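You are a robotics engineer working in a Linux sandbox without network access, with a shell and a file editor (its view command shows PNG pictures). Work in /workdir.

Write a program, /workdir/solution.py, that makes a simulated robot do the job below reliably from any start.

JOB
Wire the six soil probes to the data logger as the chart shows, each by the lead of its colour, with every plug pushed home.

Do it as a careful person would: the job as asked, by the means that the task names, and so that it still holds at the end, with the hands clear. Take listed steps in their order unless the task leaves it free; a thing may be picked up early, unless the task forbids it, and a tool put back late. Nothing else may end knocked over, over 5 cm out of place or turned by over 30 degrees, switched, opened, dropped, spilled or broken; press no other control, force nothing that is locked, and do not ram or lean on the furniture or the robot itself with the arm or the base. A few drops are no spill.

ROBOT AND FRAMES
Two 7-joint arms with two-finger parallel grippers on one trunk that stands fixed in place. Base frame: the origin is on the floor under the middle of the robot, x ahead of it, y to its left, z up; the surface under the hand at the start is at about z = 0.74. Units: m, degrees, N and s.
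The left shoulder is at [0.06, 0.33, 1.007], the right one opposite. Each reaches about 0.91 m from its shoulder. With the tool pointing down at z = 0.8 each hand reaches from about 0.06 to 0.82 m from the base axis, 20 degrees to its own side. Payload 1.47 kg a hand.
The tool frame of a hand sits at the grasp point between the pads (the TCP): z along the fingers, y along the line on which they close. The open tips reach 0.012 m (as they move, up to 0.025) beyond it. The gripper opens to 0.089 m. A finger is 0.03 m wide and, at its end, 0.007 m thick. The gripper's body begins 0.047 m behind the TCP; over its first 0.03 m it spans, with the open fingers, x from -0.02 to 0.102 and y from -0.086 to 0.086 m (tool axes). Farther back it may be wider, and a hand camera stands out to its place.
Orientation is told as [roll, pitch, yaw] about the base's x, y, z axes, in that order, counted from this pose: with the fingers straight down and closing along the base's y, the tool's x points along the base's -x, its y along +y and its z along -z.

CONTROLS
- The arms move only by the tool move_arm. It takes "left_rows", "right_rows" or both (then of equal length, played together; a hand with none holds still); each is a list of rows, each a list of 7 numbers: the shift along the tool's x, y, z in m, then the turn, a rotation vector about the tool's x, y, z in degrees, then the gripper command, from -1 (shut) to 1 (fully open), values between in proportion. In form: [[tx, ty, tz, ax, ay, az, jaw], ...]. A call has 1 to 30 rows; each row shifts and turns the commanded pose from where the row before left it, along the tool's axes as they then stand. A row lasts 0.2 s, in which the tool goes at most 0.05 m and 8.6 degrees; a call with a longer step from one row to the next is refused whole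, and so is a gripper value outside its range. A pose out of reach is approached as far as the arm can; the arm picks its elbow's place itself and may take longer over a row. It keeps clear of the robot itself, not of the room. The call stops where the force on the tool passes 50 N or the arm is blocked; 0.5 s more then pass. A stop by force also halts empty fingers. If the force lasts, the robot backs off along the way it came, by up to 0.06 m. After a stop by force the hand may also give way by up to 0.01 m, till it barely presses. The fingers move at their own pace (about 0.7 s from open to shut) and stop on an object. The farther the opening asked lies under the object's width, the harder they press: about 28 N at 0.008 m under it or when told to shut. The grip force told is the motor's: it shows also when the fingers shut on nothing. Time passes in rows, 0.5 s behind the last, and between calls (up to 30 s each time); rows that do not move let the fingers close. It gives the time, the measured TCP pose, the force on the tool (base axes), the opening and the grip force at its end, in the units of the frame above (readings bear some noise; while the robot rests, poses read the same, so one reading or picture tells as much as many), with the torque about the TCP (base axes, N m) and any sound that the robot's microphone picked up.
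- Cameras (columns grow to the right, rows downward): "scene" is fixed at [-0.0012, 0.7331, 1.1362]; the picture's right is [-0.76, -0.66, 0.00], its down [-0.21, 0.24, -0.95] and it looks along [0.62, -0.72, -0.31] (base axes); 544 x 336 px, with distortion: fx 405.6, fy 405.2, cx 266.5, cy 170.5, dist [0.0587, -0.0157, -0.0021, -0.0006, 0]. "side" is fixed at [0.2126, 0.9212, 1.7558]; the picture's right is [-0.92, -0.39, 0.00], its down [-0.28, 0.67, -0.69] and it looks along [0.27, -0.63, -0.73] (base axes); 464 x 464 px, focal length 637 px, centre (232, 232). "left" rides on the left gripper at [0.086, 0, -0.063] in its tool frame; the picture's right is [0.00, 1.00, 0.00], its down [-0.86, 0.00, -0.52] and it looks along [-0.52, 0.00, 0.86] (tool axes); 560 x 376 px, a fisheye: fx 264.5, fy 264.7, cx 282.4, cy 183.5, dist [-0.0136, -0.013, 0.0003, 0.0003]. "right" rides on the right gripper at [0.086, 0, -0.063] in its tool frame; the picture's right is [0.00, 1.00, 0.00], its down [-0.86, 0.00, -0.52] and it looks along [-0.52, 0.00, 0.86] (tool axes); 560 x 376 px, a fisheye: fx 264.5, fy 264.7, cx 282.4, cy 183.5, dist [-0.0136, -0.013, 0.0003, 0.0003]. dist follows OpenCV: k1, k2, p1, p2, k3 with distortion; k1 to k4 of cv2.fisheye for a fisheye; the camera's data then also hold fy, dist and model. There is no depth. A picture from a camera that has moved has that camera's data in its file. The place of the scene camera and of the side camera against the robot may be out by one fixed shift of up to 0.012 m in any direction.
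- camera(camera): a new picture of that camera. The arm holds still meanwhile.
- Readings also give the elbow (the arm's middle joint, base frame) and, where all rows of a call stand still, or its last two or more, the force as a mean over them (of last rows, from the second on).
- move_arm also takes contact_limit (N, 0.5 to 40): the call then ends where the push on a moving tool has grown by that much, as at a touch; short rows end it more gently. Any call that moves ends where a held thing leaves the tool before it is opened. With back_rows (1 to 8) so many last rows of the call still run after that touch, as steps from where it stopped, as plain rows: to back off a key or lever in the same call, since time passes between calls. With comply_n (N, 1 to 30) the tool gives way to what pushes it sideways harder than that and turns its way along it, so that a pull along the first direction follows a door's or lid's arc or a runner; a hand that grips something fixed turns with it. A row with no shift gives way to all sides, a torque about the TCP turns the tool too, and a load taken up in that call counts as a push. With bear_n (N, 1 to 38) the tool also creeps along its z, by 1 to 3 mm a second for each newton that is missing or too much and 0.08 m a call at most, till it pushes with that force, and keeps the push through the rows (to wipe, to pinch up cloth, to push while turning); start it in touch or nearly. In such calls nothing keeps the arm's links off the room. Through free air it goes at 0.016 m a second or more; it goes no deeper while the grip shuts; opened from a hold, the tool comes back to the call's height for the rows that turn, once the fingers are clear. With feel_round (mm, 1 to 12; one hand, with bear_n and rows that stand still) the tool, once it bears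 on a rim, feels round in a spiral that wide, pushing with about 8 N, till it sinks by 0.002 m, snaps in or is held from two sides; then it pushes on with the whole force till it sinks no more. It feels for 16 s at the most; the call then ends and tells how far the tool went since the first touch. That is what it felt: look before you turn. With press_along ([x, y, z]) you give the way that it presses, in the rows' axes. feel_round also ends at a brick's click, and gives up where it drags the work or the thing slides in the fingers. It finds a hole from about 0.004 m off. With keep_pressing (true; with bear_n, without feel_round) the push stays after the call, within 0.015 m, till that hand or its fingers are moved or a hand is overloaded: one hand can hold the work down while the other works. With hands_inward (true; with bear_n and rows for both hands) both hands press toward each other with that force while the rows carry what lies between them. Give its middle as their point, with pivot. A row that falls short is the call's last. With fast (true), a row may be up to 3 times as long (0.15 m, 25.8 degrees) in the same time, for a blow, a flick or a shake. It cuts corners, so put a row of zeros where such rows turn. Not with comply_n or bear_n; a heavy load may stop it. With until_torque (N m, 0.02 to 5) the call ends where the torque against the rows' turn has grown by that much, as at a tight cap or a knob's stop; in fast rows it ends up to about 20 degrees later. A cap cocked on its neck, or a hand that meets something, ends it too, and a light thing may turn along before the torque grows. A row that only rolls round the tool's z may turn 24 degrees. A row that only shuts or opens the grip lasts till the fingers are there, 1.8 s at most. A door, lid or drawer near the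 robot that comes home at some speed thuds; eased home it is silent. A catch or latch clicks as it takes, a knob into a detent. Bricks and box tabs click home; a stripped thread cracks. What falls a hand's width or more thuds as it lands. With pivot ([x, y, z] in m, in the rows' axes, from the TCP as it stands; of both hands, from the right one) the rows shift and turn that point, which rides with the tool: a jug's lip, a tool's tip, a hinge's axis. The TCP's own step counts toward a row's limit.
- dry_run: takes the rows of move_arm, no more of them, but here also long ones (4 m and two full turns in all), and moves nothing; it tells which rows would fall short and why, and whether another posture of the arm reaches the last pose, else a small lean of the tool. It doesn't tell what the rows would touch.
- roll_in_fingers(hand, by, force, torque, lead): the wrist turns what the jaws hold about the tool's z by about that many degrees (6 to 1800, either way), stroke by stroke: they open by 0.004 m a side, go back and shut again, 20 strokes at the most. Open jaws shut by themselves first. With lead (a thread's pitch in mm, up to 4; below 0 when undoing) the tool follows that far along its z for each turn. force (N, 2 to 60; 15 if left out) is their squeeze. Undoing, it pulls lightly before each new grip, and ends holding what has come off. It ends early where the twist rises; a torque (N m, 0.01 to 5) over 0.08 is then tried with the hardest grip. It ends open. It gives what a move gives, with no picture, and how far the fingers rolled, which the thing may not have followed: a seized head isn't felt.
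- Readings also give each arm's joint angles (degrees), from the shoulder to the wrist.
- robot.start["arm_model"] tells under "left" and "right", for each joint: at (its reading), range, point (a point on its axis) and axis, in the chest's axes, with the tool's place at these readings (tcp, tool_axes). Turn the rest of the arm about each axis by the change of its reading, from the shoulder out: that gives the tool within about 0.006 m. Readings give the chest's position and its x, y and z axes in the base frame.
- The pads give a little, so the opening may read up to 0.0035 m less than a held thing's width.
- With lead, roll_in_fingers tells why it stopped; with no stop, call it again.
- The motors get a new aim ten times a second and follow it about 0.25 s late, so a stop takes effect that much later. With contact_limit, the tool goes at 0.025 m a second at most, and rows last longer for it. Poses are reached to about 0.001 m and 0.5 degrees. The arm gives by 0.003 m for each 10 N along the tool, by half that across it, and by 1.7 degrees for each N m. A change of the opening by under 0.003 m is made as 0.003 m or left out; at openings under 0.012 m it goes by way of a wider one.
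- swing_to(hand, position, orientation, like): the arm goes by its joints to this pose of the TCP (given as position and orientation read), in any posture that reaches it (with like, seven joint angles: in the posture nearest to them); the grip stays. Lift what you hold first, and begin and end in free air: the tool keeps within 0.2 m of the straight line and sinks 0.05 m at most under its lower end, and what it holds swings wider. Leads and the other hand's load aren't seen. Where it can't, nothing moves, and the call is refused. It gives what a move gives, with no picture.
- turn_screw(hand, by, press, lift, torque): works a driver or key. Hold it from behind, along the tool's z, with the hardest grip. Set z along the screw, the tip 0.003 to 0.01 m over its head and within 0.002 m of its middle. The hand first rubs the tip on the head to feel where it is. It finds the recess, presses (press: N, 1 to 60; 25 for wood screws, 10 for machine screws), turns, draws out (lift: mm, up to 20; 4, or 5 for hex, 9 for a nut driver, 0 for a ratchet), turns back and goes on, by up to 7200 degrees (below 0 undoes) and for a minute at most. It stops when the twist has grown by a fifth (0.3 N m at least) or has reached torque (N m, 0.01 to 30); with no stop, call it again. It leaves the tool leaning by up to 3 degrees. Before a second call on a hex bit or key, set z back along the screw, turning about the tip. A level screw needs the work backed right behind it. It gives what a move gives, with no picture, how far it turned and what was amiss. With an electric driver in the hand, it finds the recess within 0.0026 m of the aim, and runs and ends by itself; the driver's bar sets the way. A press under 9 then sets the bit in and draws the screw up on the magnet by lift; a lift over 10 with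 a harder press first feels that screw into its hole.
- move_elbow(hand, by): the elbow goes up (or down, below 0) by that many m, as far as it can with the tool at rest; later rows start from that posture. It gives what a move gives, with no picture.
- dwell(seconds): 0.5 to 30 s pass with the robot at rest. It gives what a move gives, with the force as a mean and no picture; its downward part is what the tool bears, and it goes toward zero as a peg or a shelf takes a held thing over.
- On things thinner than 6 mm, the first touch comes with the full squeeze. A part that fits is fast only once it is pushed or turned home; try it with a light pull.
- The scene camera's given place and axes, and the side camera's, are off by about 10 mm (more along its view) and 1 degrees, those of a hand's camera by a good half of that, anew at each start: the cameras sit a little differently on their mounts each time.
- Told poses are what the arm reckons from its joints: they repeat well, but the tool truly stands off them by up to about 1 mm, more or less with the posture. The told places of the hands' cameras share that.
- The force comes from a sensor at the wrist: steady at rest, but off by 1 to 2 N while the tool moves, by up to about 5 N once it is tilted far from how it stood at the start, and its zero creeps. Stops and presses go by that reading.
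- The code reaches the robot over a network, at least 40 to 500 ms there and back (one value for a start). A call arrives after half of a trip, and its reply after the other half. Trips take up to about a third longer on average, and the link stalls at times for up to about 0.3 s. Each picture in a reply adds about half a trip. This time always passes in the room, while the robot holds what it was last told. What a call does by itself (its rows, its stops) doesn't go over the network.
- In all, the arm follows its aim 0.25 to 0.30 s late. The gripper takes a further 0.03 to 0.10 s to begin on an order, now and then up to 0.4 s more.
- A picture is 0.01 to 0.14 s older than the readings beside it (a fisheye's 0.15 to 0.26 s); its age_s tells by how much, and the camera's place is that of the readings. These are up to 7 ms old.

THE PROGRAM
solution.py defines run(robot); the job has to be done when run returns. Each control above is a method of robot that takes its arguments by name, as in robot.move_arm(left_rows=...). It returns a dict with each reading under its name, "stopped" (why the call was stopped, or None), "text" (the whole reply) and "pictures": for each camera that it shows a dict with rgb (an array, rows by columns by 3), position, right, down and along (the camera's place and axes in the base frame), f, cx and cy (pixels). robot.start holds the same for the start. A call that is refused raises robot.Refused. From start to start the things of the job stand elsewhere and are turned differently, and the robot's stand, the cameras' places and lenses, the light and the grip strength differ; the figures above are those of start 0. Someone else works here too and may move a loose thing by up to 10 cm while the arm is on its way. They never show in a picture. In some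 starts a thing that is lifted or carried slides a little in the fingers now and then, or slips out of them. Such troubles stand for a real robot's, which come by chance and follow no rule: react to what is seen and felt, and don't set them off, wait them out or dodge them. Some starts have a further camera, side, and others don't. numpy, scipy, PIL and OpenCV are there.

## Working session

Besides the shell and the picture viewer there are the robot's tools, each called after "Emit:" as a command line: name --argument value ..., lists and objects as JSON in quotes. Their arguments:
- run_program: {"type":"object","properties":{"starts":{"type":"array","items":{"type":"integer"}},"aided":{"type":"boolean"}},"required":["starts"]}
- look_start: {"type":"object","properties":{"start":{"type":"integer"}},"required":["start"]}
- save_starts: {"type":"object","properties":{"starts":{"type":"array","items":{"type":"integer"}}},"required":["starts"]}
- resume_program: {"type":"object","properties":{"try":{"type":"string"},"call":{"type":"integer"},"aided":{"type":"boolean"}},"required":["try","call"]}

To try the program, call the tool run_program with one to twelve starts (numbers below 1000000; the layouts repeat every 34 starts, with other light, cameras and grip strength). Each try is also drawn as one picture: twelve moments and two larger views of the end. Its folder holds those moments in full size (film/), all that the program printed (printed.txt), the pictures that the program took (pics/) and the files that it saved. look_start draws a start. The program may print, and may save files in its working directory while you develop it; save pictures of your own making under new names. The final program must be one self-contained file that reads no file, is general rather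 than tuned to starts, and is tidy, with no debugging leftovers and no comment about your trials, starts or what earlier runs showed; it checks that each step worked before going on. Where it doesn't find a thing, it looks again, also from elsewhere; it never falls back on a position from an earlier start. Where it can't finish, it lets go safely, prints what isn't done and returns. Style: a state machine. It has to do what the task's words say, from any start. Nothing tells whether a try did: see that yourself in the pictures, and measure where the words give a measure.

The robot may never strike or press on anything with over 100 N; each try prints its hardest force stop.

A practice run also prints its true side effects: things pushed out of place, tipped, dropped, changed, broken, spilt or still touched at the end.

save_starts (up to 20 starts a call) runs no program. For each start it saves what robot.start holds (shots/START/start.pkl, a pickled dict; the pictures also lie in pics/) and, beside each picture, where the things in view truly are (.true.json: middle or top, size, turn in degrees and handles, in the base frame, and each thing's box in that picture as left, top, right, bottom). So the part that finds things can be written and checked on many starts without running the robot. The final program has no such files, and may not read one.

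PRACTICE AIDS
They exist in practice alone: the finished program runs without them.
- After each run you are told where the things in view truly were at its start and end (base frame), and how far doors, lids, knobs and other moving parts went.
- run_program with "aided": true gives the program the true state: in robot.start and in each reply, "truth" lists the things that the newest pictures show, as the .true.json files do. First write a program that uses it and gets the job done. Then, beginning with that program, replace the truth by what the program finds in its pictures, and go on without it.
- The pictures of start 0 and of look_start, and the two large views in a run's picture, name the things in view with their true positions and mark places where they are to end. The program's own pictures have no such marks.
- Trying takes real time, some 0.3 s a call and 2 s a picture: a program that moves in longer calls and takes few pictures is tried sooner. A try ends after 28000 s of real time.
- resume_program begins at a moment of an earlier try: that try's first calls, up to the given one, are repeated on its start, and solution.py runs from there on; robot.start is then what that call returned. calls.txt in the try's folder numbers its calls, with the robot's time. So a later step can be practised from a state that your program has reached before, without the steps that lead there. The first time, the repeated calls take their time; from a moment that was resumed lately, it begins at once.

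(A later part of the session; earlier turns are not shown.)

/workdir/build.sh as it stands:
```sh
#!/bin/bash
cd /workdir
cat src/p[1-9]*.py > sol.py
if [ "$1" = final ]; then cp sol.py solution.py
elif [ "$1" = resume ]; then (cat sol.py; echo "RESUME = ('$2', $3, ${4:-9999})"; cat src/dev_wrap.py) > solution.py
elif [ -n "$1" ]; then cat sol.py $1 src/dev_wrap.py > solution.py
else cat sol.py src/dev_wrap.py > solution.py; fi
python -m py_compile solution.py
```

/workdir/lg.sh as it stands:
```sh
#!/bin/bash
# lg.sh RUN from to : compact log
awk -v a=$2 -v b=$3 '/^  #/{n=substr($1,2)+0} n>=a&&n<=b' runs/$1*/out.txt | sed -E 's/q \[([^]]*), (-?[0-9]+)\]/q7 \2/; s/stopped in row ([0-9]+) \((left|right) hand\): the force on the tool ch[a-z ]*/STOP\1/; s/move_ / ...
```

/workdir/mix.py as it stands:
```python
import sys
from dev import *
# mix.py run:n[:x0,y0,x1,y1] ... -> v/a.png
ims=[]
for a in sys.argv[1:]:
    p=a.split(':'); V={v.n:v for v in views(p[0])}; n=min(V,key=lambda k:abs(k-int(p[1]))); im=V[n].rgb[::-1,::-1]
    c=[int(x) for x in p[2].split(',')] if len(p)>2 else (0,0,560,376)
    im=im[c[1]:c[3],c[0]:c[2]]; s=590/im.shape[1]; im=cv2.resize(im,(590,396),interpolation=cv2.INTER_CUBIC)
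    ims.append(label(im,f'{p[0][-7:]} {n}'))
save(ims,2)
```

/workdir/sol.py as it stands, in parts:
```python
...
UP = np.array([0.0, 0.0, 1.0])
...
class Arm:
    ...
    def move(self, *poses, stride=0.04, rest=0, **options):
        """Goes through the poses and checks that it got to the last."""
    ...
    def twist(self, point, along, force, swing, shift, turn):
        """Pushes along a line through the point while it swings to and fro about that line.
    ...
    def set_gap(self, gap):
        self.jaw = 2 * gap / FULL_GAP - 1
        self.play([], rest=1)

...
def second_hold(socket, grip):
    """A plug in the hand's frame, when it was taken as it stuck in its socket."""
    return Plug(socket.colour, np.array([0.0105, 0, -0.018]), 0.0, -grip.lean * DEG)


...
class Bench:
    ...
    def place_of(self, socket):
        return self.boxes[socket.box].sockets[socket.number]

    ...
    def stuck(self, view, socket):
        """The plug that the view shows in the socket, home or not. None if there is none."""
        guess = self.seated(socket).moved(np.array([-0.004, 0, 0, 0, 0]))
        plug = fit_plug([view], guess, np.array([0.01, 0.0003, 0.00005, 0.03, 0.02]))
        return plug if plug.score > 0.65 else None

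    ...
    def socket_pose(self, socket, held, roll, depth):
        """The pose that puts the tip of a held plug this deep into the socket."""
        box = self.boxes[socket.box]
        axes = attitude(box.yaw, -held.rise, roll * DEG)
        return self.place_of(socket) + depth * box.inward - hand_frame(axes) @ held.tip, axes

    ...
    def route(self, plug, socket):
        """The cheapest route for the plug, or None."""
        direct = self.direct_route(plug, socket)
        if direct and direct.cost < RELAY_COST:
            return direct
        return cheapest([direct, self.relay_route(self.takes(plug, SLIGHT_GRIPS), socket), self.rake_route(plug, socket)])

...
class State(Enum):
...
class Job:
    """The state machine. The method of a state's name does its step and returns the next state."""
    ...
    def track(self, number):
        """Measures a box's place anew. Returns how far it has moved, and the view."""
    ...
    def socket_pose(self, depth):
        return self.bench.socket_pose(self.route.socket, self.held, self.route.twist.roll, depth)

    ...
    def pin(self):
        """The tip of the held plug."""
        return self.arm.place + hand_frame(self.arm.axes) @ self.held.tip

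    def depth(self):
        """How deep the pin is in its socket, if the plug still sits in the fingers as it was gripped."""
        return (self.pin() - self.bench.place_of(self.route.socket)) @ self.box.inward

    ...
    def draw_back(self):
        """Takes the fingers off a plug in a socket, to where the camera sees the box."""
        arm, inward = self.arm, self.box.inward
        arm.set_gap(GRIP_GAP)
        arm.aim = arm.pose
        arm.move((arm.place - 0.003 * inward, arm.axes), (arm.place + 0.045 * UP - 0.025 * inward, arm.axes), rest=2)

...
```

```bash
cd /workdir && for r in 069_start4 069_start18 069_start19 069_start24 069_start21 069_start22 069_start23 069_start1; do python sl.py $r | grep "REGRIP\|!" | cut -c1-260 | sed "s/^/${r:9} /"; done; python mom.py 5 $(cd runs; ls -d 064_start*) | cut -c1-230
```

```text
4 210 green 0.565,0.209,-94 c0.04 >0.2 l-60 (7,7,9,0) d4.1(3.3|1) 7.4 7.8 8.4 8.7 9.4 10.0 10.5 11.3 REGRIP @-4.5 SNAP 12.0
4 327 green 0.527,0.211,-91 c0.12 >1.3 l-60 (3,0,9,0) r-7/12 d7.5(2.9|1) 15.4 REGRIP @-4.1 11.4 SNAP 14.5
4 455 purple 0.508,-0.081,77 c0.18 >1.4 l10 (3,0,9,0) !461 GRIP: the fingers don't get the purple plug alone
18 193 yellow 0.460,0.199,-96 c0.11 >0.1 l-60 (7,0,9,0) d0.1(1.9|1) 6.9 SLIP 11.8 !218 PUSH: the yellow plug has slipped out of the fingers REGRIP @-6.7 8.8 9.5 10.3 10.8 SNAP 14.8
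18 337 red 0.371,0.100,-77 c0.04 >1.1 r-25 (7,0,9,0) r-7/12 d1.8(0.3|-0) d1.5(0.3|0) d4.9(2.6|1) 10.3 10.9 11.6 12.4 12.9 13.4 13.9 15.9 REGRIP @-1.2 SNAP 14.8 BOX1 +1 +1 -0.6
19 341 yellow 0.478,0.021,-92 c0.13 >1.0 r-25 (12,0,9,0) !350 GRIP: the yellow plug is not held well enough to be pushed
19 364 yellow 0.450,-0.024,-94 c0.05 >1.0 r-25 (12,0,9,0) d3.8(4.0|1) 9.4 10.7 12.3 13.8 15.1 REGRIP @-4.8 11.3 SNAP 15.7 BOX1 +1 +1 -1.0
19 489 white 0.500,-0.100,89 c0.12 >1.5 l10 (12,0,9,0) d4.1(2.3|1) 13.2 REGRIP @None !516 REGRIP: the white plug has fallen off its socket
19 545 white 0.545,-0.046,48 c0.04 >1.5 l10 (12,0,9,0) r-7/12 d3.7(3.6|1) 4.6 REGRIP @None !572 REGRIP: the white plug has fallen off its socket SEARCH
19 584 white 0.608,-0.123,29 c0.12 >1.5 l10 (12,0,9,0) d4.7(3.8|1) 8.7 SLIP 16.6 REGRIP @-6.6 8.4 9.3 10.2 11.0 12.2 13.1 13.8 15.0 REGRIP MOVED6 @-5.1 REGRIP @-5.0 14.4 18.2 REGRIP MOVED6 @-2.4 SNAP 18.3 BOX1 +6 -2 +4.1 INSPECT @-0.9 @-0.9 @1.4 @0.9 @0.6 @0.8 @0
24 45 blue 0.421,-0.088,87 c0.15 >2.0 r-60 (7,0,9,0) r26/12 d5.2(4.1|1) 10.6 15.7 REGRIP @-5.9 12.9 18.8 REGRIP MOVED12 @None !80 REGRIP: the blue plug has fallen off its socket BOX2 +11 -0 -4.4
24 182 purple 0.639,0.029,92 c0.07 >2.2 r-60 (7,-7,9,0) r14/12 d4.7(3.5|1) 11.4 16.4 REGRIP MOVED5 @-4.0 15.1 REGRIP MOVED6 @-4.4 16.6 REGRIP MOVED4 @-4.1 15.3 REGRIP @-4.0 BOX2 +10 -5 +5.9
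24 231 blue 0.477,-0.071,94 c0.07 >2.0 r-60 (7,0,9,0) r26/12 !252 FEEL: the right arm was stopped on its way
24 267 blue 0.591,-0.123,30 c0.15 >2.0 r-60 (7,0,9,0) r26/12 !289 FEEL: the right arm was stopped on its way
24 304 blue 0.563,-0.166,30 c0.15 >2.0 r-60 (7,0,9,0) r26/12 !325 FEEL: the right arm was stopped on its way
24 342 blue 0.462,-0.120,68 c0.07 >2.0 r-60 (7,0,9,0) r26/12 d4.4(3.2|1) 12.9 21.0 REGRIP MOVED11 @-6.1 BOX2 +8 -2 -2.5
24 555 yellow 0.560,0.161,-80 c0.13 >1.0 l-60 (3,0,9,0) r0/6 d5.4(2.7|2) 9.8 10.6 10.9 11.0 11.3 11.4 11.5 11.9 REGRIP @-1.8 SNAP 15.8
24 667 blue 0.581,-0.012,85 c0.02 >1.2 l10 (3,0,9,0) d3.2(2.5|2) SNAP 12.9 INSPECT @-0.2 @1.0 @0.3 @0.6 @1.1 @1.2 @0.7 @0.9 @1.0 @-5.6 @-5.3 @1.4 FINISH !708 Not done: the blue plug is not home in its planter. !708 Not done: the purple plug is not home in its pla
21 391 green 0.489,0.136,-80 c0.12 >1.3 r-25 (3,0,9,0) r-7/12 !399 GRIP: the fingers don't get the green plug alone
23 146 purple 0.630,0.062,90 c0.19 >2.2 l-60 (0,-20,9,0) relay !154 GRIP: the fingers don't get the purple plug alone
23 171 purple 0.587,0.057,105 c0.28 >2.2 r-60 (7,0,9,6) !177 GRIP: the fingers don't get the purple plug alone
1 122 purple 0.501,-0.136,114 c0.09 >2.2 r-60 (7,0,9,0) !128 GRIP: the fingers don't get the purple plug alone
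1 165 yellow 0.445,0.070,-105 c0.11 >0.1 l-60 (7,0,9,0) !174 GRIP: the yellow plug is not held well enough to be pushed
_start1 165 1.5 l10 (7,0,9,0) -7/12 [8 10.1 9,1 1,2] [10 11.2 -0,-1 2,2] [10 11.6 5,1 2,2] [10 13.0 3,5 3,2] [10 16.3 -6,3 4,2] S
start10 296 1.0 l-60 (12,0,9,0) 0/12 [9 9.2 -3,1 -4,2] [10 10.4 -6,1 -4,2] [9 11.0 -2,-1 -4,2] [9 11.8 -7,-0 -4,2] [9 13.3 -0,-2 -4,2] [12 15.6 2,0 -4,3] S
start12 273 1.0 l-60 (12,0,9,0) -7/12 [10 10.6 1,2 -3,1] [10 11.5 -9,-3 -5,2] [10 11.9 -4,1 -4,2] [9 13.0 -11,2 -4,2] [11 13.6 -7,-2 -5,3] [11 15.0 -3,-1 -4,4] [9 17.2 1,-1 -5,2] S
_start3 540 1.5 l10 (12,0,9,0) -14/9 [7 10.2 5,5 1,1] [10 10.7 0,1 1,3] [10 11.0 4,3 3,2] [10 11.8 -1,2 4,3] [10 12.2 0,2 4,2] [11 13.6 4,3 3,3] [10 15.1 3,2 4,3] X
_start4 422 0.1 l-60 (7,0,9,0) 0/12 [15 6.6 3,5 3,6] [15 6.9 2,-3 1,5] [14 7.4 12,6 1,3] [18 8.1 12,-1 1,5] [15 8.5 9,-4 -1,2] [15 9.2 10,4 0,1] [18 10.1 12,-4 -0,4] [17 10.5 10,-1 1,4] X
_start4 493 2.0 l10 (12,0,9,0) 0/12 [7 4.2 -9,-3 -7,4] [11 10.3 -8,-3 -7,5] [10 11.3 -7,-3 -5,3] [12 12.6 2,-3 -5,2] [11 13.8 8,-0 -4,1] [12 15.5 -3,-2 -5,3] X
_start6 285 1.0 r-25 (12,0,9,0) 0/12 [7 9.5 -7,-1 -1,1] [9 11.0 -4,-0 -2,2] [6 12.6 -9,2 -4,-0] [9 14.6 -6,-4 -3,1] [10 19.6 -6,-2 -3,2] S
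_start8 346 1.0 l10 (12,0,9,0) 14/12 [8 9.6 7,-5 -5,3] [8 10.8 8,-2 -5,2] [10 11.5 -2,1 -6,4] [9 11.8 -4,2 -5,4] [11 12.5 -8,-2 -6,5] [9 14.9 -3,-1 -4,3] [10 17.3 -3,-1 -5,4] S
_start8 497 1.5 r-25 (12,0,9,0) -26/12 [7 9.7 -6,1 4,2] [10 10.8 -3,-3 4,3] [10 11.3 -5,-3 5,4] [6 13.6 -4,-6 5,2] [10 16.1 -4,2 5,4] S
```

```bash
cd /workdir
cat > x_slow.py <<'E'
RESUME = ('069_start7', 557, 1)
def _look_and_regrip(self):
    bench, arm, socket = self.bench, self.arm, self.route.socket
    self.draw_back()
    plug = bench.stuck(self.track(socket.box)[1], socket)
    self.held = second_hold(socket, self.route.grip)
    place, axes = self.socket_pose((plug.tip - bench.place_of(socket)) @ self.box.inward)
    arm.move((place + 0.03 * UP, axes), (place, axes), rest=2, contact_limit=4)
    self.unloaded = arm.force, arm.torque
    arm.set_gap(0)
def _go(self, force, pattern, swing, side=0, down=0):
    arm, box = self.arm, self.box
    mouth = self.pin() - self.depth() * box.inward
    load = arm.force - self.unloaded[0]
    wanted = side * np.sign(self.offset) * box.across + down * UP
    moment = arm.torque - self.unloaded[1] - np.cross(mouth - arm.place, load)
    shift, turn = (part - (part @ box.inward) * box.inward for part in ((load - wanted) / 3000, 8 * moment))
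    globals()['TO_AND_FRO'] = np.array(pattern)
    print('  M', np.round(moment @ np.column_stack([box.inward, box.across, UP]), 3))
    arm.twist(mouth, box.inward, force - self.unloaded[0] @ box.inward, swing, np.clip(shift, -0.0015, 0.0015), np.clip(turn, -0.6, 0.6))
    return 'snap' in arm.heard
def _push(self):
    self.arm.heard = ''
    P = np.array([1, .5, -1, -1, -1, .5, 1] * 1 + [0]) 
    P = np.array([1, 1, -1, -1, -1, -1, 1, 1]) / 2
    for i in range(3): _go(self, 5, P, 12)
    _look_and_regrip(self)
    P2 = np.array([.5, 1] + [-1, -1, -1, 1, 1, 1] * 3 + [-1, -1, -1, 1, .5])
    for force in (4, 5, 6, 7, 8):
        for i in range(4):
            if _go(self, force, P2, 8): break
        done = 'snap' in self.arm.heard
        _look_and_regrip(self)
        if done: break
    return State.END
Job.push = _push
E
./build.sh x_slow.py
```

```text
(no output)
```

Emit:
resume_program --try "069_start7" --call 557

```text
start 7: the program ran to its end; ended at 1375 s after 6 calls; force stops 0; side effects: none; picture: runs/070_start7/film.png
truly, at the start (base frame, m): probe lead middle [0.457, 0.309, 0.742]; probe plug middle [0.445, 0.149, 0.746], turned 172.0 degrees; probe plug middle [0.483, 0.15, 0.746], turned 13.0 degrees; probe lead middle [0.565, 0.18, 0.742]; probe plug middle [0.508, 0.042, 0.746], turned 80.0 degrees; probe plug middle [0.539, 0.019, 0.746], turned -6.0 degrees; probe lead middle [0.618, 0.18, 0.742]; probe plug middle [0.588, 0.022, 0.746], turned 152.0 degrees; probe plug middle [0.626, 0.019, 0.746], turned 20.0 degrees; probe lead middle [0.488, -0.249, 0.742]; probe plug middle [0.422, -0.103, 0.746], turned 49.0 degrees; probe plug middle [0.458, -0.091, 0.746], turned 165.0 degrees; probe lead middle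 [0.548, -0.233, 0.742]; probe plug middle [0.5, -0.078, 0.746], turned 18.0 degrees; probe plug middle [0.537, -0.074, 0.746], turned 11.0 degrees; probe lead middle [0.617, -0.267, 0.744]
truly, at the end (base frame, m): probe lead middle [0.514, 0.206, 0.76]; probe plug middle [0.636, 0.349, 0.785], turned 148.0 degrees; probe plug middle [0.641, 0.077, 0.785], turned 96.0 degrees; probe lead middle [0.521, 0.21, 0.758]; probe plug middle [0.64, 0.122, 0.785], turned 92.0 degrees; probe plug middle [0.651, 0.281, 0.785], turned 104.0 degrees; probe lead middle [0.566, 0.135, 0.763]; probe plug middle [0.64, -0.013, 0.785], turned -90.0 degrees; probe plug middle [0.666, 0.212, 0.785], turned 102.0 degrees; probe lead middle [0.532, -0.098, 0.757]; probe plug middle [0.685, -0.199, 0.785], turned 75.0 degrees; probe plug middle [0.641, 0.032, 0.785], turned -12.0 degrees; probe lead middle [0.523, -0.274, 0.753]; probe plug middle [0.678, -0.269, 0.785], turned -91.0 degrees; probe plug middle [0.599, -0.112, 0.747], turned -133.0 degrees; probe lead middle [0.516, -0.347, 0.753]
Traceback (most recent call last):
AttributeError: 'NoneType' object has no attribute 'tip'
 0 not done 564 calls 13 s
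```

```bash
cd /workdir && ./lg.sh 070_start7 0 999 170 | head -30
```

```text
 == PUSH  (cpu 1)
  M [-0.    -0.028  0.005]
  #558 l 8 [0.6194 -0.1008 0.8034] [-7.3 -6.5 0.9] q7 -127 F [-3.8 -3.9 -2.8] gap 0.0127 t 1365.2 
  push 5.000674212269001 4.945063565213542 [-3.8059  3.4936 -2.7   ]
  M [ 0.004 -0.041 -0.011]
  #559 l 8 [0.6202 -0.101 0.8036] [-7.3 -6.2 0.9] q7 -127 F [-5.1 -2.5 -1.2] gap 0.0127 t 1367.9 
  push 5.000674212269001 5.638590764706834 [-5.1035  2.0914 -1.1   ]
  M [ 0.01  -0.029 -0.007]
  #560 l 8 [0.6204 -0.101 0.8036] [-7.2 -6.3 0.8] q7 -127 F [-4.1 -2.1 -0.9] gap 0.0127 t 1370.4 
  push 5.000674212269001 5.869585318101601 [-4.1029  1.6931 -0.8   ]
  #561 l 1 [0.6206 -0.1008 0.8038] [-7.2 -6.2 0.7] q7 -127 F [0.2 -0.2 -0.2] gap 0.0217 t 1372.1 
  #562 l 5 [0.5963 -0.1005 0.848] [-7.0 -6.5 0.7] q7 -126 F [0.1 -0.2 0.0] gap 0.0217 t 1374.0 
  #563 camera left
  moved 0.00022028572914551358
  seen 1 5 None
Traceback (most recent call last):
  File "solution.py" line 1875 in run
    try: _run(r)
         ~~~~^^^
  File "solution.py" line 1871 in _run
    while state is not State.END and n < RESUME[2]: state = job.step(state); n += 1
                                                            ~~~~~~~~^^^^^^^
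  File "solution.py" line 1851 in _logged_step
    return _step(s state)
  File "solution.py" line 1314 in step
    return getattr(self state.name.lower())()
           ~~~~~~~~~~~~~~~~~~~~~~~~~~~~~~~~~^^
  File "solution.py" line 1785 in _push
    _look_and_regrip(self)
    ~~~~~~~~~~~~~~~~^^^^^^
```

```bash
cd /workdir && sed -i 's/for i in range(3): _go(self, 5, P, 12)/for f in (8, 8.5, 9): _go(self, f, P, 12, 2, 1)/' x_slow.py && ./build.sh x_slow.py
```

```text
(no output)
```

Emit:
resume_program --try "069_start7" --call 557

```text
start 7: the program ran to its end; ended at 1501 s after 53 calls; force stops 0; side effects: white lead b is still touched; picture: runs/071_start7/film.png
truly, at the start (base frame, m): probe lead middle [0.457, 0.309, 0.742]; probe plug middle [0.445, 0.149, 0.746], turned 172.0 degrees; probe plug middle [0.483, 0.15, 0.746], turned 13.0 degrees; probe lead middle [0.565, 0.18, 0.742]; probe plug middle [0.508, 0.042, 0.746], turned 80.0 degrees; probe plug middle [0.539, 0.019, 0.746], turned -6.0 degrees; probe lead middle [0.618, 0.18, 0.742]; probe plug middle [0.588, 0.022, 0.746], turned 152.0 degrees; probe plug middle [0.626, 0.019, 0.746], turned 20.0 degrees; probe lead middle [0.488, -0.249, 0.742]; probe plug middle [0.422, -0.103, 0.746], turned 49.0 degrees; probe plug middle [0.458, -0.091, 0.746], turned 165.0 degrees; probe lead middle [0.548, -0.233, 0.742]; probe plug middle [0.5, -0.078, 0.746], turned 18.0 degrees; probe plug middle [0.537, -0.074, 0.746], turned 11.0 degrees; probe lead middle [0.617, -0.267, 0.744]
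truly, at the end (base frame, m): probe lead middle [0.517, 0.199, 0.76]; probe plug middle [0.636, 0.349, 0.785], turned 147.0 degrees; probe plug middle [0.643, 0.068, 0.785], turned 104.0 degrees; probe lead middle [0.522, 0.203, 0.758]; probe plug middle [0.637, 0.113, 0.785], turned 98.0 degrees; probe plug middle [0.651, 0.281, 0.785], turned 104.0 degrees; probe lead middle [0.572, 0.131, 0.764]; probe plug middle [0.652, -0.021, 0.785], turned -83.0 degrees; probe plug middle [0.666, 0.212, 0.785], turned 102.0 degrees; probe lead middle [0.532, -0.101, 0.757]; probe plug middle [0.685, -0.199, 0.785], turned 78.0 degrees; probe plug middle [0.647, 0.023, 0.785], turned -7.0 degrees; probe lead middle [0.54, -0.243, 0.761]; probe plug middle [0.678, -0.269, 0.785], turned -93.0 degrees; probe plug middle [0.656, -0.111, 0.784], turned 94.0 degrees; probe lead middle [0.516, -0.346, 0.753]
 0 not done 611 calls 156 s
```

```bash
cd /workdir && ./lg.sh 071_start7 0 999 150 | grep -v "^  #.* l [145] " | cut -c1-120 | head -70
```

```text
 == PUSH  (cpu 1)
  M [-0.    -0.028  0.005]
  #558 l 8 [0.6204 -0.1006 0.8035] [-7.4 -6.5 0.6] q7 -127 F [-7.5 -2.7 -0.9] gap 0.0127 t 1365.2 
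  push 8.000674212269 5.931076267793198 [-7.5039  2.2874 -0.8   ]
  M [ 0.014 -0.032 -0.003]
  #559 l 8 [0.623 -0.1008 0.8039] [-7.3 -6.4 0.6] q7 -128 F [-7.0 -1.4 -0.3] gap 0.0127 t 1367.7 
  push 8.500674212269 8.49572234336014 [-7.0017  0.9882 -0.2   ]
  M [-0.01  -0.112  0.01 ]
  #560 l 8 [0.624 -0.1012 0.8045] [-7.4 -5.6 0.8] q7 -128 F [-8.4 -1.5 0.9] gap 0.0127 t 1370.3 
  push 9.000674212269 9.218183796454696 [-8.4018  1.0858  1.    ]
  #563 camera left
  moved 0.00029774423571726115
  seen 1 5 -6.0 0.92
  M [-0.005  0.005 -0.   ]
  #566 l 25 [0.6212 -0.102 0.8005] [-6.9 -6.7 1.0] q7 -127 F [-3.4 -2.2 1.4] gap 0.0127 t 1385.7 
  push 3.9004036031612213 8.244544825583397 [-3.5026  1.8953  1.5   ]
  M [-0.005 -0.05  -0.002]
  #567 l 25 [0.6216 -0.1018 0.8005] [-6.9 -6.3 0.7] q7 -128 F [-1.2 -4.2 0.0] gap 0.0127 t 1391.6 
  push 3.9004036031612213 8.517026273166595 [-1.3052  3.8982  0.1   ]
  M [-0.024 -0.041 -0.023]
  #568 l 25 [0.6224 -0.1021 0.8003] [-6.7 -6.3 0.8] q7 -129 F [-0.4 0.8 -0.1] gap 0.0127 t 1397.5 
  push 3.9004036031612213 9.320318088710295 [-0.4985 -1.1007  0.    ]
  M [ 0.001 -0.062  0.007]
  #569 l 25 [0.6243 -0.1033 0.8014] [-7.0 -5.7 1.3] q7 -129 F [-3.3 2.1 -0.1] gap 0.0127 t 1403.3 
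  push 3.9004036031612213 11.05604031937382 [-3.3968 -2.4046  0.    ]
  #572 camera left
  moved 0.0027360460869249254
  seen 1 5 -6.2 0.96
  M [ 0.014 -0.013  0.007]
  #575 l 25 [0.6244 -0.1037 0.8004] [-7.0 -6.5 1.5] q7 -129 F [-2.4 -2.6 0.3] gap 0.0127 t 1417.8 
  push 5.104942967323697 8.85019691976388 [-2.3271  2.1714  0.2   ]
  M [-0.012 -0.078  0.023]
  #576 l 25 [0.6253 -0.104 0.8] [-7.1 -6.6 1.5] q7 -129 F [-2.2 -4.1 0.8] gap 0.0127 t 1423.7 
  push 5.104942967323697 9.775624497729355 [-2.1456  3.6737  0.7   ]
  M [-0.027 -0.037 -0.023]
  #577 l 25 [0.6266 -0.1037 0.8003] [-7.1 -5.7 1.1] q7 -130 F [-2.4 -5.3 0.0] gap 0.0127 t 1429.6 
  push 5.104942967323697 10.796278523838147 [-2.3605  4.8712 -0.1   ]
  M [ 0.015 -0.047 -0.001]
  #578 l 25 [0.6284 -0.1047 0.8002] [-6.7 -5.3 1.3] q7 -131 F [-2.7 -2.5 0.3] gap 0.0127 t 1435.5 
  push 5.104942967323697 12.469899425515232 [-2.6258  2.0677  0.2   ]
  #581 camera left
  moved 0.003405091425380656
  seen 1 5 -6.1 0.97
  M [-0.011 -0.017 -0.004]
  #584 l 25 [0.6281 -0.106 0.8008] [-7.2 -6.6 2.4] q7 -129 F [-6.0 0.1 1.5] gap 0.0127 t 1450.3 
  push 6.1116191823949775 9.450965317765064 [-5.8829 -0.6718  1.5   ]
  M [-0.044 -0.099  0.002]
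  #585 l 25 [0.6304 -0.1064 0.8011] [-7.0 -6.1 2.2] q7 -130 F [-2.7 -4.6 0.0] gap 0.0127 t 1456.2 
  push 6.1116191823949775 11.58352484688038 [-2.7213  4.1224  0.    ]
  M [-0.014 -0.146 -0.005]
  #586 l 25 [0.6349 -0.1076 0.8013] [-6.8 -5.6 2.2] q7 -130 F [-5.0 -1.8 0.7] gap 0.0127 t 1462.2 
  push 6.1116191823949775 15.896383783142696 [-4.9387  1.2565  0.7   ]
  M [-0.052 -0.073  0.021]
  #587 l 25 [0.6389 -0.111 0.8021] [4.5 -5.4 0.9] q7 -133 F [-3.9 -2.9 0.6] gap 0.0127 t 1464.6 >> left hand out of reac
  push 6.1116191823949775 19.739715377267522 [-3.8713  2.3882  0.6   ]
  #590 camera left
  moved 0.011781851247000565
  seen 1 5 -6.0 0.97
  M [-0.014  0.009  0.003]
  #593 l 25 [0.6396 -0.1134 0.8011] [4.3 -6.7 4.2] q7 -129 F [-3.3 -1.0 0.8] gap 0.0127 t 1475.1 >> left hand out of rea
  push 7.052267993425081 9.1957807597705 [-3.3223  0.111   1.    ]
  M [-0.022 -0.058 -0.01 ]
  #594 l 25 [0.6396 -0.1134 0.801] [4.8 -6.9 4.0] q7 -130 F [-1.8 -2.5 -0.1] gap 0.0127 t 1476.2 >> left hand out of rea
  push 7.052267993425081 9.258804422268037 [-1.9587  1.736   0.1   ]
  M [-0.045 -0.047  0.022]
  #595 l 25 [0.6396 -0.1134 0.801] [4.8 -6.9 4.0] q7 -130 F [-1.9 -2.5 0.0] gap 0.0127 t 1477.3 >> left hand out of reac
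  push 7.052267993425081 9.258804422268037 [-2.0583  1.7273  0.2   ]
  M [-0.035 -0.048  0.012]
  #596 l 25 [0.6396 -0.1134 0.801] [4.8 -6.9 4.0] q7 -130 F [-2.1 -2.4 0.0] gap 0.0127 t 1478.5 >> left hand out of reac
  push 7.052267993425081 9.258804422268037 [-2.2488  1.6102  0.2   ]
```

```bash
cd /workdir; ls -d runs/06[5-8]*; python sl.py "068*" | cut -c1-200; ./lg.sh 069_start17 856 900 150 | grep -v "l [12] \[" | cut -c1-130
```

```text
runs/065_start13
runs/066_start13
runs/067_start4
runs/068_start4
boxes [(0.605, 0.362, 9.1), (0.625, 0.089, -8.5), (0.612, -0.172, 1.9)]
 INSPECT REGRIP @-5.2 12.3 15.2 REGRIP MOVED6 @-2.3 SNAP 14.4 INSPECT REGRIP @-5.3 10.9 SNAP 15.1 INSPECT REGRIP @-4.6 11.0 11.3 12.4 SNAP 15.0 INSPECT
  #856 l 7 [0.5659 0.1463 0.8292] [-5.8 -3.2 -11.9] q7 144 F [-0.5 0.0 0.8] gap 0.0128 t 1847.0 
  #857 l 7 [0.5649 0.1659 0.8287] [-7.0 -3.0 2.6] q7 155 F [-0.6 0.0 0.8] gap 0.0128 t 1849.1 
  #858 l 15 [0.5945 0.1658 0.8605] [-7.0 -3.0 2.6] q7 157 F [-0.4 0.1 0.8] gap 0.0128 t 1852.7 
 == AIM  (cpu 273)
  #860 camera left
  moved 0.008800235078289757
 == FEEL  (cpu 273)
  #861 l 5 [0.6113 0.1615 0.8058] [-7.0 -2.9 4.6] q7 158 F [-0.8 0.0 0.8] gap 0.0128 t 1858.0 
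  #862 l 13 [0.6163 0.1621 0.8052] [-7.0 -2.9 4.6] q7 158 F [-0.7 -0.1 0.8] gap 0.0128 t 1860.5 >> STOP10
  #863 l 4 [0.6155 0.1585 0.8053] [-7.0 -2.9 4.6] q7 159 F [-0.8 0.0 0.8] gap 0.0128 t 1862.0 
  depth 0.0013324853465640789 0.10708607179131599 0.0 0.0
  #865 l 16 [0.6202 0.1628 0.8063] [-6.9 -2.8 4.6] q7 159 F [-2.3 0.6 0.7] gap 0.0128 t 1866.6 >> STOP16
  #866 l 4 [0.619 0.1623 0.8063] [-6.7 -2.8 5.0] q7 159 F [-3.6 4.4 -0.6] gap 0.0128 t 1868.1 
  depth 0.005236236152346147 3.8853439405481645 4.594074014803924 2.4687008620939404
 == PUSH  (cpu 273)
  #867 l 8 [0.6201 0.162 0.8061] [-6.7 -2.9 5.1] q7 160 F [-3.7 4.5 1.9] gap 0.0128 t 1870.3 
  push 5.297832002323538 5.1348684942651515 [-2.5611 -4.7012  1.1   ]
 == REGRIP  (cpu 273)
  #869 l 5 [0.5959 0.1576 0.8509] [-7.0 -2.5 4.7] q7 161 F [-0.6 0.0 0.8] gap 0.0216 t 1873.5 
  #870 camera left
  moved 0.000966059165272963
  seen 1 0 -15.6 0.94
 == HOLD  (cpu 273)
  #872 l 4 [0.4594 0.1563 0.9893] [-7.1 -3.0 4.7] q7 165 F [-0.9 0.2 0.8] gap 0.0216 t 1876.6 
  #873 swing l 0 [0.4805 0.0798 0.9793] [0.0 0.0 7.0] q7 -142 F [-0.4 0.1 1.0] gap 0.0216 t 1883.4 
  #874 l 12 [0.5975 0.3589 0.9298] [0.2 -3.1 4.3] q7 -175 F [-0.6 0.7 0.8] gap 0.0216 t 1886.6 
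  #875 r 1 [0.3303 -0.3495 0.9901] [0.1 -0.1 40.9] q7 96 F [0.1 -0.9 -1.0] gap 0.0216 t 1887.5 
  #876 swing r 0 [0.4807 -0.0799 0.9803] [0.3 0.0 -145.9] q7 -17 F [-0.5 -1.5 -0.9] gap 0.0216 t 1890.5 
  #877 r 6 [0.6858 -0.0016 0.9263] [-10.0 12.5 -153.1] q7 -24 F [0.3 -1.1 -2.0] gap 0.0216 t 1892.5 
  #878 l 5 [0.5973 0.1587 0.9298] [0.0 -3.1 4.1] q7 -151 F [-0.4 -0.1 0.8] gap 0.0216 t 1894.3 
  #879 r 1 [0.6858 -0.001 0.9271] [-10.0 12.7 -153.1] q7 -24 F [0.3 -1.3 -1.7] gap 0.0 t 1895.3 
  #880 r 2 [0.6946 0.0196 0.8653] [-10.3 13.1 -153.1] q7 -25 F [0.2 -0.9 -2.0] gap 0.0 t 1898.8 
  #881 r 11 [0.6946 0.0204 0.8554] [-10.2 13.0 -153.1] q7 -25 F [0.2 -1.1 -1.0] gap 0.0 t 1900.9 >> STOP8
  #882 r 4 [0.6948 0.0204 0.8552] [-10.3 13.4 -153.0] q7 -26 F [-4.7 -2.7 12.2] gap 0.0 t 1902.3 
  #883 r 4 [0.6945 0.0202 0.8551] [-10.4 14.0 -153.0] q7 -26 F [-4.3 -2.7 27.9] gap 0.0 t 1903.8 
  #884 r 4 [0.6941 0.0201 0.8552] [-10.2 14.9 -152.9] q7 -27 F [4.8 1.2 28.6] gap 0.0 t 1905.2 
  #885 r 4 [0.6941 0.0202 0.8554] [-10.1 15.0 -152.9] q7 -27 F [5.5 0.6 29.5] gap 0.0 t 1906.7 
  #886 l 5 [0.5968 0.159 0.8464] [0.0 -3.1 4.1] q7 -148 F [-0.4 0.3 0.8] gap 0.0216 t 1908.3 
 == REGRIP  (cpu 274)
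  #887 camera left
  moved 0.000327231438709848
  seen 1 0 -15.8 0.94
  #888 l 4 [0.6105 0.1597 0.8011] [0.0 -3.1 4.1] q7 -146 F [-0.4 0.3 0.9] gap 0.0216 t 1911.8 
 == PUSH  (cpu 274)
  #890 l 8 [0.6155 0.1597 0.7948] [0.1 -2.1 4.0] q7 -147 F [-11.4 0.3 0.8] gap 0.0128 t 1915.1 
  push 14.37721472648544 1.9304681042403598 [-10.9711  -0.7969  -0.1   ]
  #891 l 8 [0.6213 0.1607 0.7925] [0.0 -2.0 4.0] q7 -147 F [-11.7 0.6 0.8] gap 0.0128 t 1917.3 
  push 15.12721472648544 7.756033414295419 [-11.2486  -1.1179  -0.1   ]
  #892 l 8 [0.631 0.1619 0.7915] [0.1 -1.5 3.7] q7 -148 F [-10.8 -0.4 0.8] gap 0.0128 t 1919.5 
  push 15.87721472648544 17.35712792944466 [-10.4234  -0.0553  -0.1   ]
 == REGRIP  (cpu 274)
  #894 l 5 [0.6118 0.16 0.8432] [0.1 -2.9 3.8] q7 -148 F [-0.4 0.3 0.4] gap 0.022 t 1922.7 
  #895 l 3 [0.6065 0.1598 0.8369] [-0.2 -1.6 3.8] q7 -149 F [-0.6 0.4 0.8] gap 0.022 t 1923.9 
  #896 camera left
  moved 0.014154467891318757
  seen 1 0 -18.9 0.85
  #897 l 4 [0.6224 0.1652 0.8011] [0.1 -3.0 -0.3] q7 -151 F [-0.4 0.1 0.8] gap 0.022 t 1927.3 
 == PUSH  (cpu 274)
PUSH: the yellow plug has slipped out of the fingers
 == RECOVER  (cpu 274)
 == REGRIP  (cpu 275)
  #900 l 5 [0.597 0.1654 0.8463] [0.1 -3.1 -0.3] q7 -152 F [-0.5 0.1 0.9] gap 0.022 t 1931.3 
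```

```bash
cd /workdir && python mix.py 069_start17:860:140,60,420,248 069_start17:870:140,60,420,248 069_start19:514:140,60,420,248 069_start19:570:140,60,420,248; ./lg.sh 069_start19 505 516 150 | cut -c1-150;  ./lg.sh 069_start19 563 572 150 | cut -c1-150
```

```text
  #505 l 2 [0.5488 -0.118 0.8309] [0.1 -12.0 13.7] q7 -102 F [0.5 -0.2 -0.3] gap 0.0124 t 1102.0 
  #506 l 2 [0.5503 -0.1183 0.8306] [0.1 -12.1 -2.4] q7 -117 F [-0.1 0.4 -0.2] gap 0.0124 t 1103.1 
  #507 l 14 [0.5773 -0.1185 0.8636] [0.2 -12.1 -2.2] q7 -121 F [-0.3 1.5 -0.9] gap 0.0124 t 1106.6 
  #508 l 2 [0.5776 -0.1186 0.8634] [0.2 -12.1 -2.2] q7 -121 F [-0.3 1.5 -0.9] gap 0.0124 t 1107.7 
 == AIM  (cpu 95)
  #509 camera left
  moved 0.0003665000600250825
 == FEEL  (cpu 95)
  #510 l 5 [0.5934 -0.1193 0.8086] [0.1 -12.1 -2.2] q7 -121 F [0.3 0.3 0.1] gap 0.0124 t 1112.0 
  #511 l 13 [0.601 -0.1204 0.8084] [-0.1 -11.5 -2.2] q7 -122 F [-1.0 0.6 0.1] gap 0.0124 t 1115.7 >> STOP13
  #512 l 4 [0.6007 -0.119 0.8108] [-0.4 -11.7 -2.4] q7 -122 F [-0.7 -1.7 0.2] gap 0.012 t 1117.2 
  depth 0.004059576081664561 2.287506609370538 2.0351933550097483 0.9262764207968183
 == PUSH  (cpu 95)
  #513 l 8 [0.6102 -0.1163 0.8098] [-0.1 -11.7 -2.2] q7 -123 F [-0.1 0.5 0.8] gap 0.0036 t 1119.5 
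  push 4.211158642955988 13.184298561684773 [-0.407  -0.1853  0.7   ]
 == REGRIP  (cpu 95)
  #514 l 1 [0.6095 -0.1165 0.8089] [-0.1 -11.7 -2.2] q7 -123 F [-0.2 0.4 0.3] gap 0.0223 t 1120.6 
  #515 l 5 [0.5836 -0.1153 0.854] [-0.1 -11.7 -2.2] q7 -122 F [0.2 0.9 -0.1] gap 0.0223 t 1122.3 
  #516 camera left
  moved 0.00041691180033502054
  seen 1 5 None
REGRIP: the white plug has fallen off its socket
 == RECOVER  (cpu 95)
  #563 l 14 [0.5768 -0.117 0.8621] [-7.0 -11.6 -0.6] q7 -120 F [0.2 0.9 0.2] gap 0.0127 t 1222.3 
  #564 l 2 [0.5768 -0.1169 0.8622] [-7.0 -11.6 -0.6] q7 -120 F [0.4 1.0 0.2] gap 0.0127 t 1223.4 
 == AIM  (cpu 105)
  #565 camera left
  moved 0.0006861807972734944
 == FEEL  (cpu 106)
  #566 l 5 [0.593 -0.1166 0.8074] [-7.2 -12.2 -0.5] q7 -119 F [0.2 0.6 0.6] gap 0.0127 t 1227.7 
  #567 l 14 [0.601 -0.1181 0.8078] [-7.0 -11.4 -0.6] q7 -121 F [-1.6 1.4 0.6] gap 0.0127 t 1231.1 >> STOP14
  #568 l 4 [0.5994 -0.1171 0.8084] [-7.2 -11.4 -0.8] q7 -121 F [-1.1 -2.2 -0.7] gap 0.0127 t 1232.6 
  depth 0.003659343974952755 3.579833674159372 2.8446662058223513 1.1991139134595468
 == PUSH  (cpu 106)
  #569 l 8 [0.6018 -0.117 0.8078] [-7.4 -12.0 -0.9] q7 -121 F [-4.9 -2.0 2.6] gap 0.0127 t 1235.2 
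  push 4.3215682658100105 4.631934919123763 [-5.0038  2.7806  2.    ]
 == REGRIP  (cpu 106)
  #570 l 1 [0.6018 -0.117 0.8078] [-7.4 -12.0 -0.9] q7 -121 F [0.1 1.1 0.7] gap 0.0216 t 1237.2 
  #571 l 5 [0.5788 -0.1139 0.8514] [-7.2 -12.4 -0.5] q7 -120 F [0.6 0.9 0.5] gap 0.0216 t 1238.9 
  #572 camera left
  moved 0.0014778954224642816
  seen 1 5 None
REGRIP: the white plug has fallen off its socket
 == RECOVER  (cpu 106)
```

View /workdir/v/a.png

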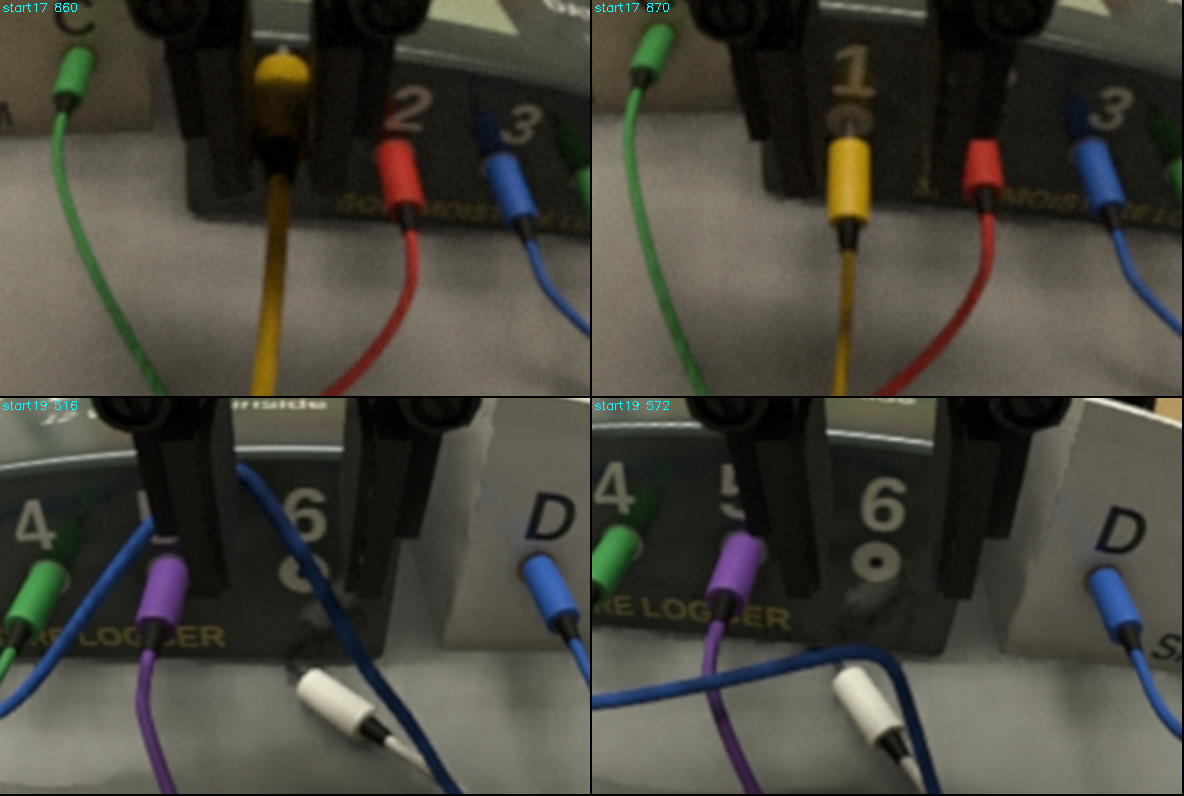

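```bash
cd /workdir && cp -r src bak/c10 && cat t_lay.py snapl.py t_ord.py dev.py | head -120; ls shots | tr '\n' ' '; ls runs | tr '\n' ' '; sed -n 1,70p src/p2_sockets.py
```

```text
from dev import *
import snapl, glob, os, sys
def first(run):
    n=sorted(int(os.path.basename(f)[:-4]) for f in glob.glob(f'runs/{run}/snap/*.pkl'))
    for k in n:
        job,state=snapl.load(run,k)
        if job.bench is not None: return job
if __name__=='__main__':
  for run in sorted(os.path.basename(r) for r in glob.glob('runs/064*')+glob.glob('runs/062*')):
    b=first(run).bench; L=b.boxes[1]
    f=lambda p:(round(-1000*(p-L.middle)@L.inward),round(-1000*(p-L.middle)@L.across))
    print(run[9:], 'yaw%.0f'%(L.yaw/DEG), 'P',f(b.boxes[0].middle),f(b.boxes[2].middle),' '.join(c[0]+':'+'|'.join('%d,%d'%f(p.middle) for p in sorted(b.loose[c],key=lambda p:-p.middle[0])) for c in ('green','yellow','red','purple','white','blue')))
import sys, types, pickle, zlib, io
from dev import *
import sol
def load(run, call):
    g = dict(vars(sol)); g['__name__'] = 'sol'
    src = open('/workdir/src/dev_wrap.py').read().split('_step = Job.step')[0]
    exec(src, g)
    class R: Refused = Exception
    return g['_unsnap'](R(), run, call)
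from t_lay import *
import copy
def fresh(run):
    job=first(run); b=job.bench; b.points=table_grid(b.boxes); b.loose={c:[] for c in HUES}
    V=views(run)[:15]
    for v in V:
        a=job.arms[v.hand]; v.remount(a.mount); v.grey=a.grey
    P=[p for v in V[11:15]+V[4:8] for p in b.update(v)]
    b.front=min(p.middle[0] for p in P if p.score>0.85)+0.04
    return b
if __name__=='__main__':
  for run in sys.argv[1:]:
    b=fresh(run); L=b.boxes[1]; out=[]; t=time.time()
    f=lambda p:'%d,%d'%(-1000*(p-L.middle)@L.inward,-1000*(p-L.middle)@L.across)
    for i in range(12):
        r=b.next_route()
        if r is None: out.append('None'); break
        out.append(f"{r.plug.colour[0]}{f(r.plug.middle)}>{r.socket.box}.{r.socket.number}"+('R%d'%(1000*norm(r.stroke)) if r.grip is None else 's' if r.spot else ''))
        b.forget(r.plug); r.socket.done=True; b.known_twists={}
    print(run[9:],' '.join(out),round(time.time()-t))
import pickle, numpy as np, cv2, json, glob, time
from sol import *
np.set_printoptions(precision=4,suppress=True,linewidth=200)
def find(run): return run if run.startswith('runs/') else sorted(glob.glob(f'/workdir/runs/{run}'))[-1]
def log(run):
    L=pickle.load(open(find(run)+'/log.pkl','rb'))
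    for n,k,r in L:
        if isinstance(r,dict):
            for p in r['pictures'].values(): p['rgb']=cv2.imdecode(p['rgb'],1) if p['rgb'].ndim<3 else p['rgb']
    return L
def views(run):
    out=[]; last=None
    for i,(n,k,r) in enumerate(log(run)):
        if n=='camera' and k['camera'] in HANDS:
            h=k['camera']; v=View(r['pictures'][h],h,np.zeros(6)); v.n=i; v.last=last; out.append(v)
        elif isinstance(r,dict) and 'left_position' in r: last=r
    return out
def save(ims,cols,f='v/a.png',scale=1):
    ims=[np.clip(i,0,255).astype(np.uint8) for i in ims]; ims=[np.dstack([i]*3) if i.ndim==2 else i for i in ims]
    h=max(i.shape[0] for i in ims); w=max(i.shape[1] for i in ims); M=np.zeros((-(-len(ims)//cols)*(h+2),cols*(w+2),3),np.uint8)
    for k,i in enumerate(ims):
        r,c=divmod(k,cols); M[r*(h+2):r*(h+2)+i.shape[0],c*(w+2):c*(w+2)+i.shape[1]]=i
    cv2.imwrite('/workdir/'+f,cv2.resize(M[:,:,::-1],None,fx=scale,fy=scale,interpolation=cv2.INTER_CUBIC if scale>=1 else cv2.INTER_AREA))
def label(im,t):
    im=np.ascontiguousarray(np.clip(im,0,255).astype(np.uint8)); im=np.dstack([im]*3) if im.ndim==2 else im
    cv2.putText(im,str(t),(2,11),0,0.4,(0,255,255),1); return im
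0 1 10 11 12 13 14 15 16 17 18 19 2 20 21 22 23 24 25 26 27 28 29 3 30 31 32 33 34 35 36 4 5 6 68 69 7 70 8 9 003_start0 004_start0 005_start0 005_start15 005_start29 006_start0 006_start15 006_start29 007_start0 008_start0 009_start0 010_start0 011_start0 012_start14 012_start16 012_start2 012_start20 012_start32 012_start33 012_start36 012_start9 013_start29 013_start32 013_start33 014_start25 014_start29 014_start36 015_start0 016_start36 017_start36 018_start36 019_start36 020_start36 021_start36 022_start0 022_start25 022_start29 022_start36 023_start29 024_start36 025_start29 026_start29 027_start29 028_start29 029_start29 030_start29 031_start29 032_start29 033_start29 034_start29 035_start29 036_start29 037_start29 038_start29 039_start29 040_start29 041_start29 042_start29 043_start29 044_start29 045_start29 046_start29 047_start29 048_start29 049_start29 050_start29 051_start29 052_start29 053_start29 054_start29 055_start0 055_start25 055_start29 055_start36 056_start29 057_start29 058_start29 059_start0 059_start25 059_start29 059_start36 060_start0 061_start0 062_start25 062_start29 062_start36 063_start36 064_start1 064_start10 064_start11 064_start12 064_start13 064_start17 064_start3 064_start4 064_start5 064_start6 064_start7 064_start8 065_start13 066_start13 067_start4 068_start4 069_start1 069_start12 069_start13 069_start17 069_start18 069_start19 069_start21 069_start22 069_start23 069_start24 069_start4 069_start7 070_start7 071_start7 # ---------------------------------------------------------------- the logger and the planters

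TABLE_Z = 0.74
SOCKET_HEIGHT = 0.045
LABEL_HEIGHT = 0.022  # over the socket
FACE_STEP = 0.0005
LOGGER = 1  # the boxes are listed from left to right


@dataclass
class Box:
    """The logger or a planter: its socket row's middle, and the yaw of the way into the sockets."""
    kind: str
    middle: np.ndarray
    yaw: float
    labels: list = field(default_factory=list)

    SHAPES = {  # sockets, their pitch, and the width, depth and height
        "logger": (6, 0.045, 0.285, 0.11, 0.088),
        "planter": (3, 0.070, 0.200, 0.11, 0.114),
    }

    @property
    def inward(self):
        return heading(self.yaw)

    @property
    def across(self):
        return heading(self.yaw - np.pi / 2)

    @property
    def sockets(self):
        count, pitch = self.SHAPES[self.kind][:2]
        return self.middle + np.outer((np.arange(count) - (count - 1) / 2) * pitch, self.across)

    @property
    def marks(self):
        """The sockets, then their labels."""
        return np.vstack([self.sockets, self.sockets + LABEL_HEIGHT * UP])

    def moved(self, change):
        return replace(self, middle=self.middle + change[:3], yaw=self.yaw + change[3])

    def face(self, centre, half):
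        """A square grid of points on the face."""
        span = np.arange(-round(half / FACE_STEP), round(half / FACE_STEP) + 1) * FACE_STEP
        return grid(centre, self.across, -UP, span, span)

    def distance(self, points):
        """How far the points are from the box; below zero inside it."""
        size = np.array(self.SHAPES[self.kind][2:])
        centre = self.middle + self.inward * size[1] / 2 + UP * (size[2] / 2 - SOCKET_HEIGHT)
        beyond = np.abs((points - centre) @ np.column_stack([self.across, self.inward, UP])) - size / 2
        return norm(np.maximum(beyond, 0)) + np.minimum(beyond.max(-1), 0)


def likeness(image, model):
    match = cv2.matchTemplate(image.astype(np.float32), model.astype(np.float32), cv2.TM_CCOEFF_NORMED)
    return np.pad(np.nan_to_num(match), len(model) // 2)


def ring_likeness(patch, kind, step):
    """How much each place of a head-on picture of a box's face looks like a socket's ring."""
    half = round(0.0105 / step)
    radius = np.hypot(*np.mgrid[-half:half + 1, -half:half + 1]) * step
    ring, hole = (expit((r - radius) / 0.0007) for r in (0.008, 0.0026))
    if kind == "logger":
        image, model = patch.mean(2) / (patch.mean() + 1), ring - hole
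    else:
        log = np.log(patch + 8)
```

```bash
cd /workdir && cat > x_p24.py <<'E'
RESUME = ('069_start24', 68, 1)
def _push(self):
    arm, box = self.arm, self.box
    arm.heard = ''
    for force in (8, 9, 10, 11, 12, 13, 14, 15, 16):
        mouth = self.pin() - self.depth() * box.inward
        load = arm.force - self.unloaded[0]
        wanted = 40 * self.offset * box.across + 3 * UP
        moment = arm.torque - self.unloaded[1] - np.cross(mouth - arm.place, load)
        shift, turn = (part - (part @ box.inward) * box.inward for part in ((load - wanted) / 3000, 8 * moment))
        arm.twist(mouth, box.inward, force - self.unloaded[0] @ box.inward, 0.01, np.clip(shift, -0.0015, 0.0015), np.clip(turn, -0.6, 0.6))
        if 'snap' in arm.heard or self.depth() > 0.016: break
    self.draw_back()
    self.bench.stuck(self.track(2)[1], self.route.socket)
    return State.END
Job.push = _push
E
./build.sh x_p24.py
```

```text
(no output)
```

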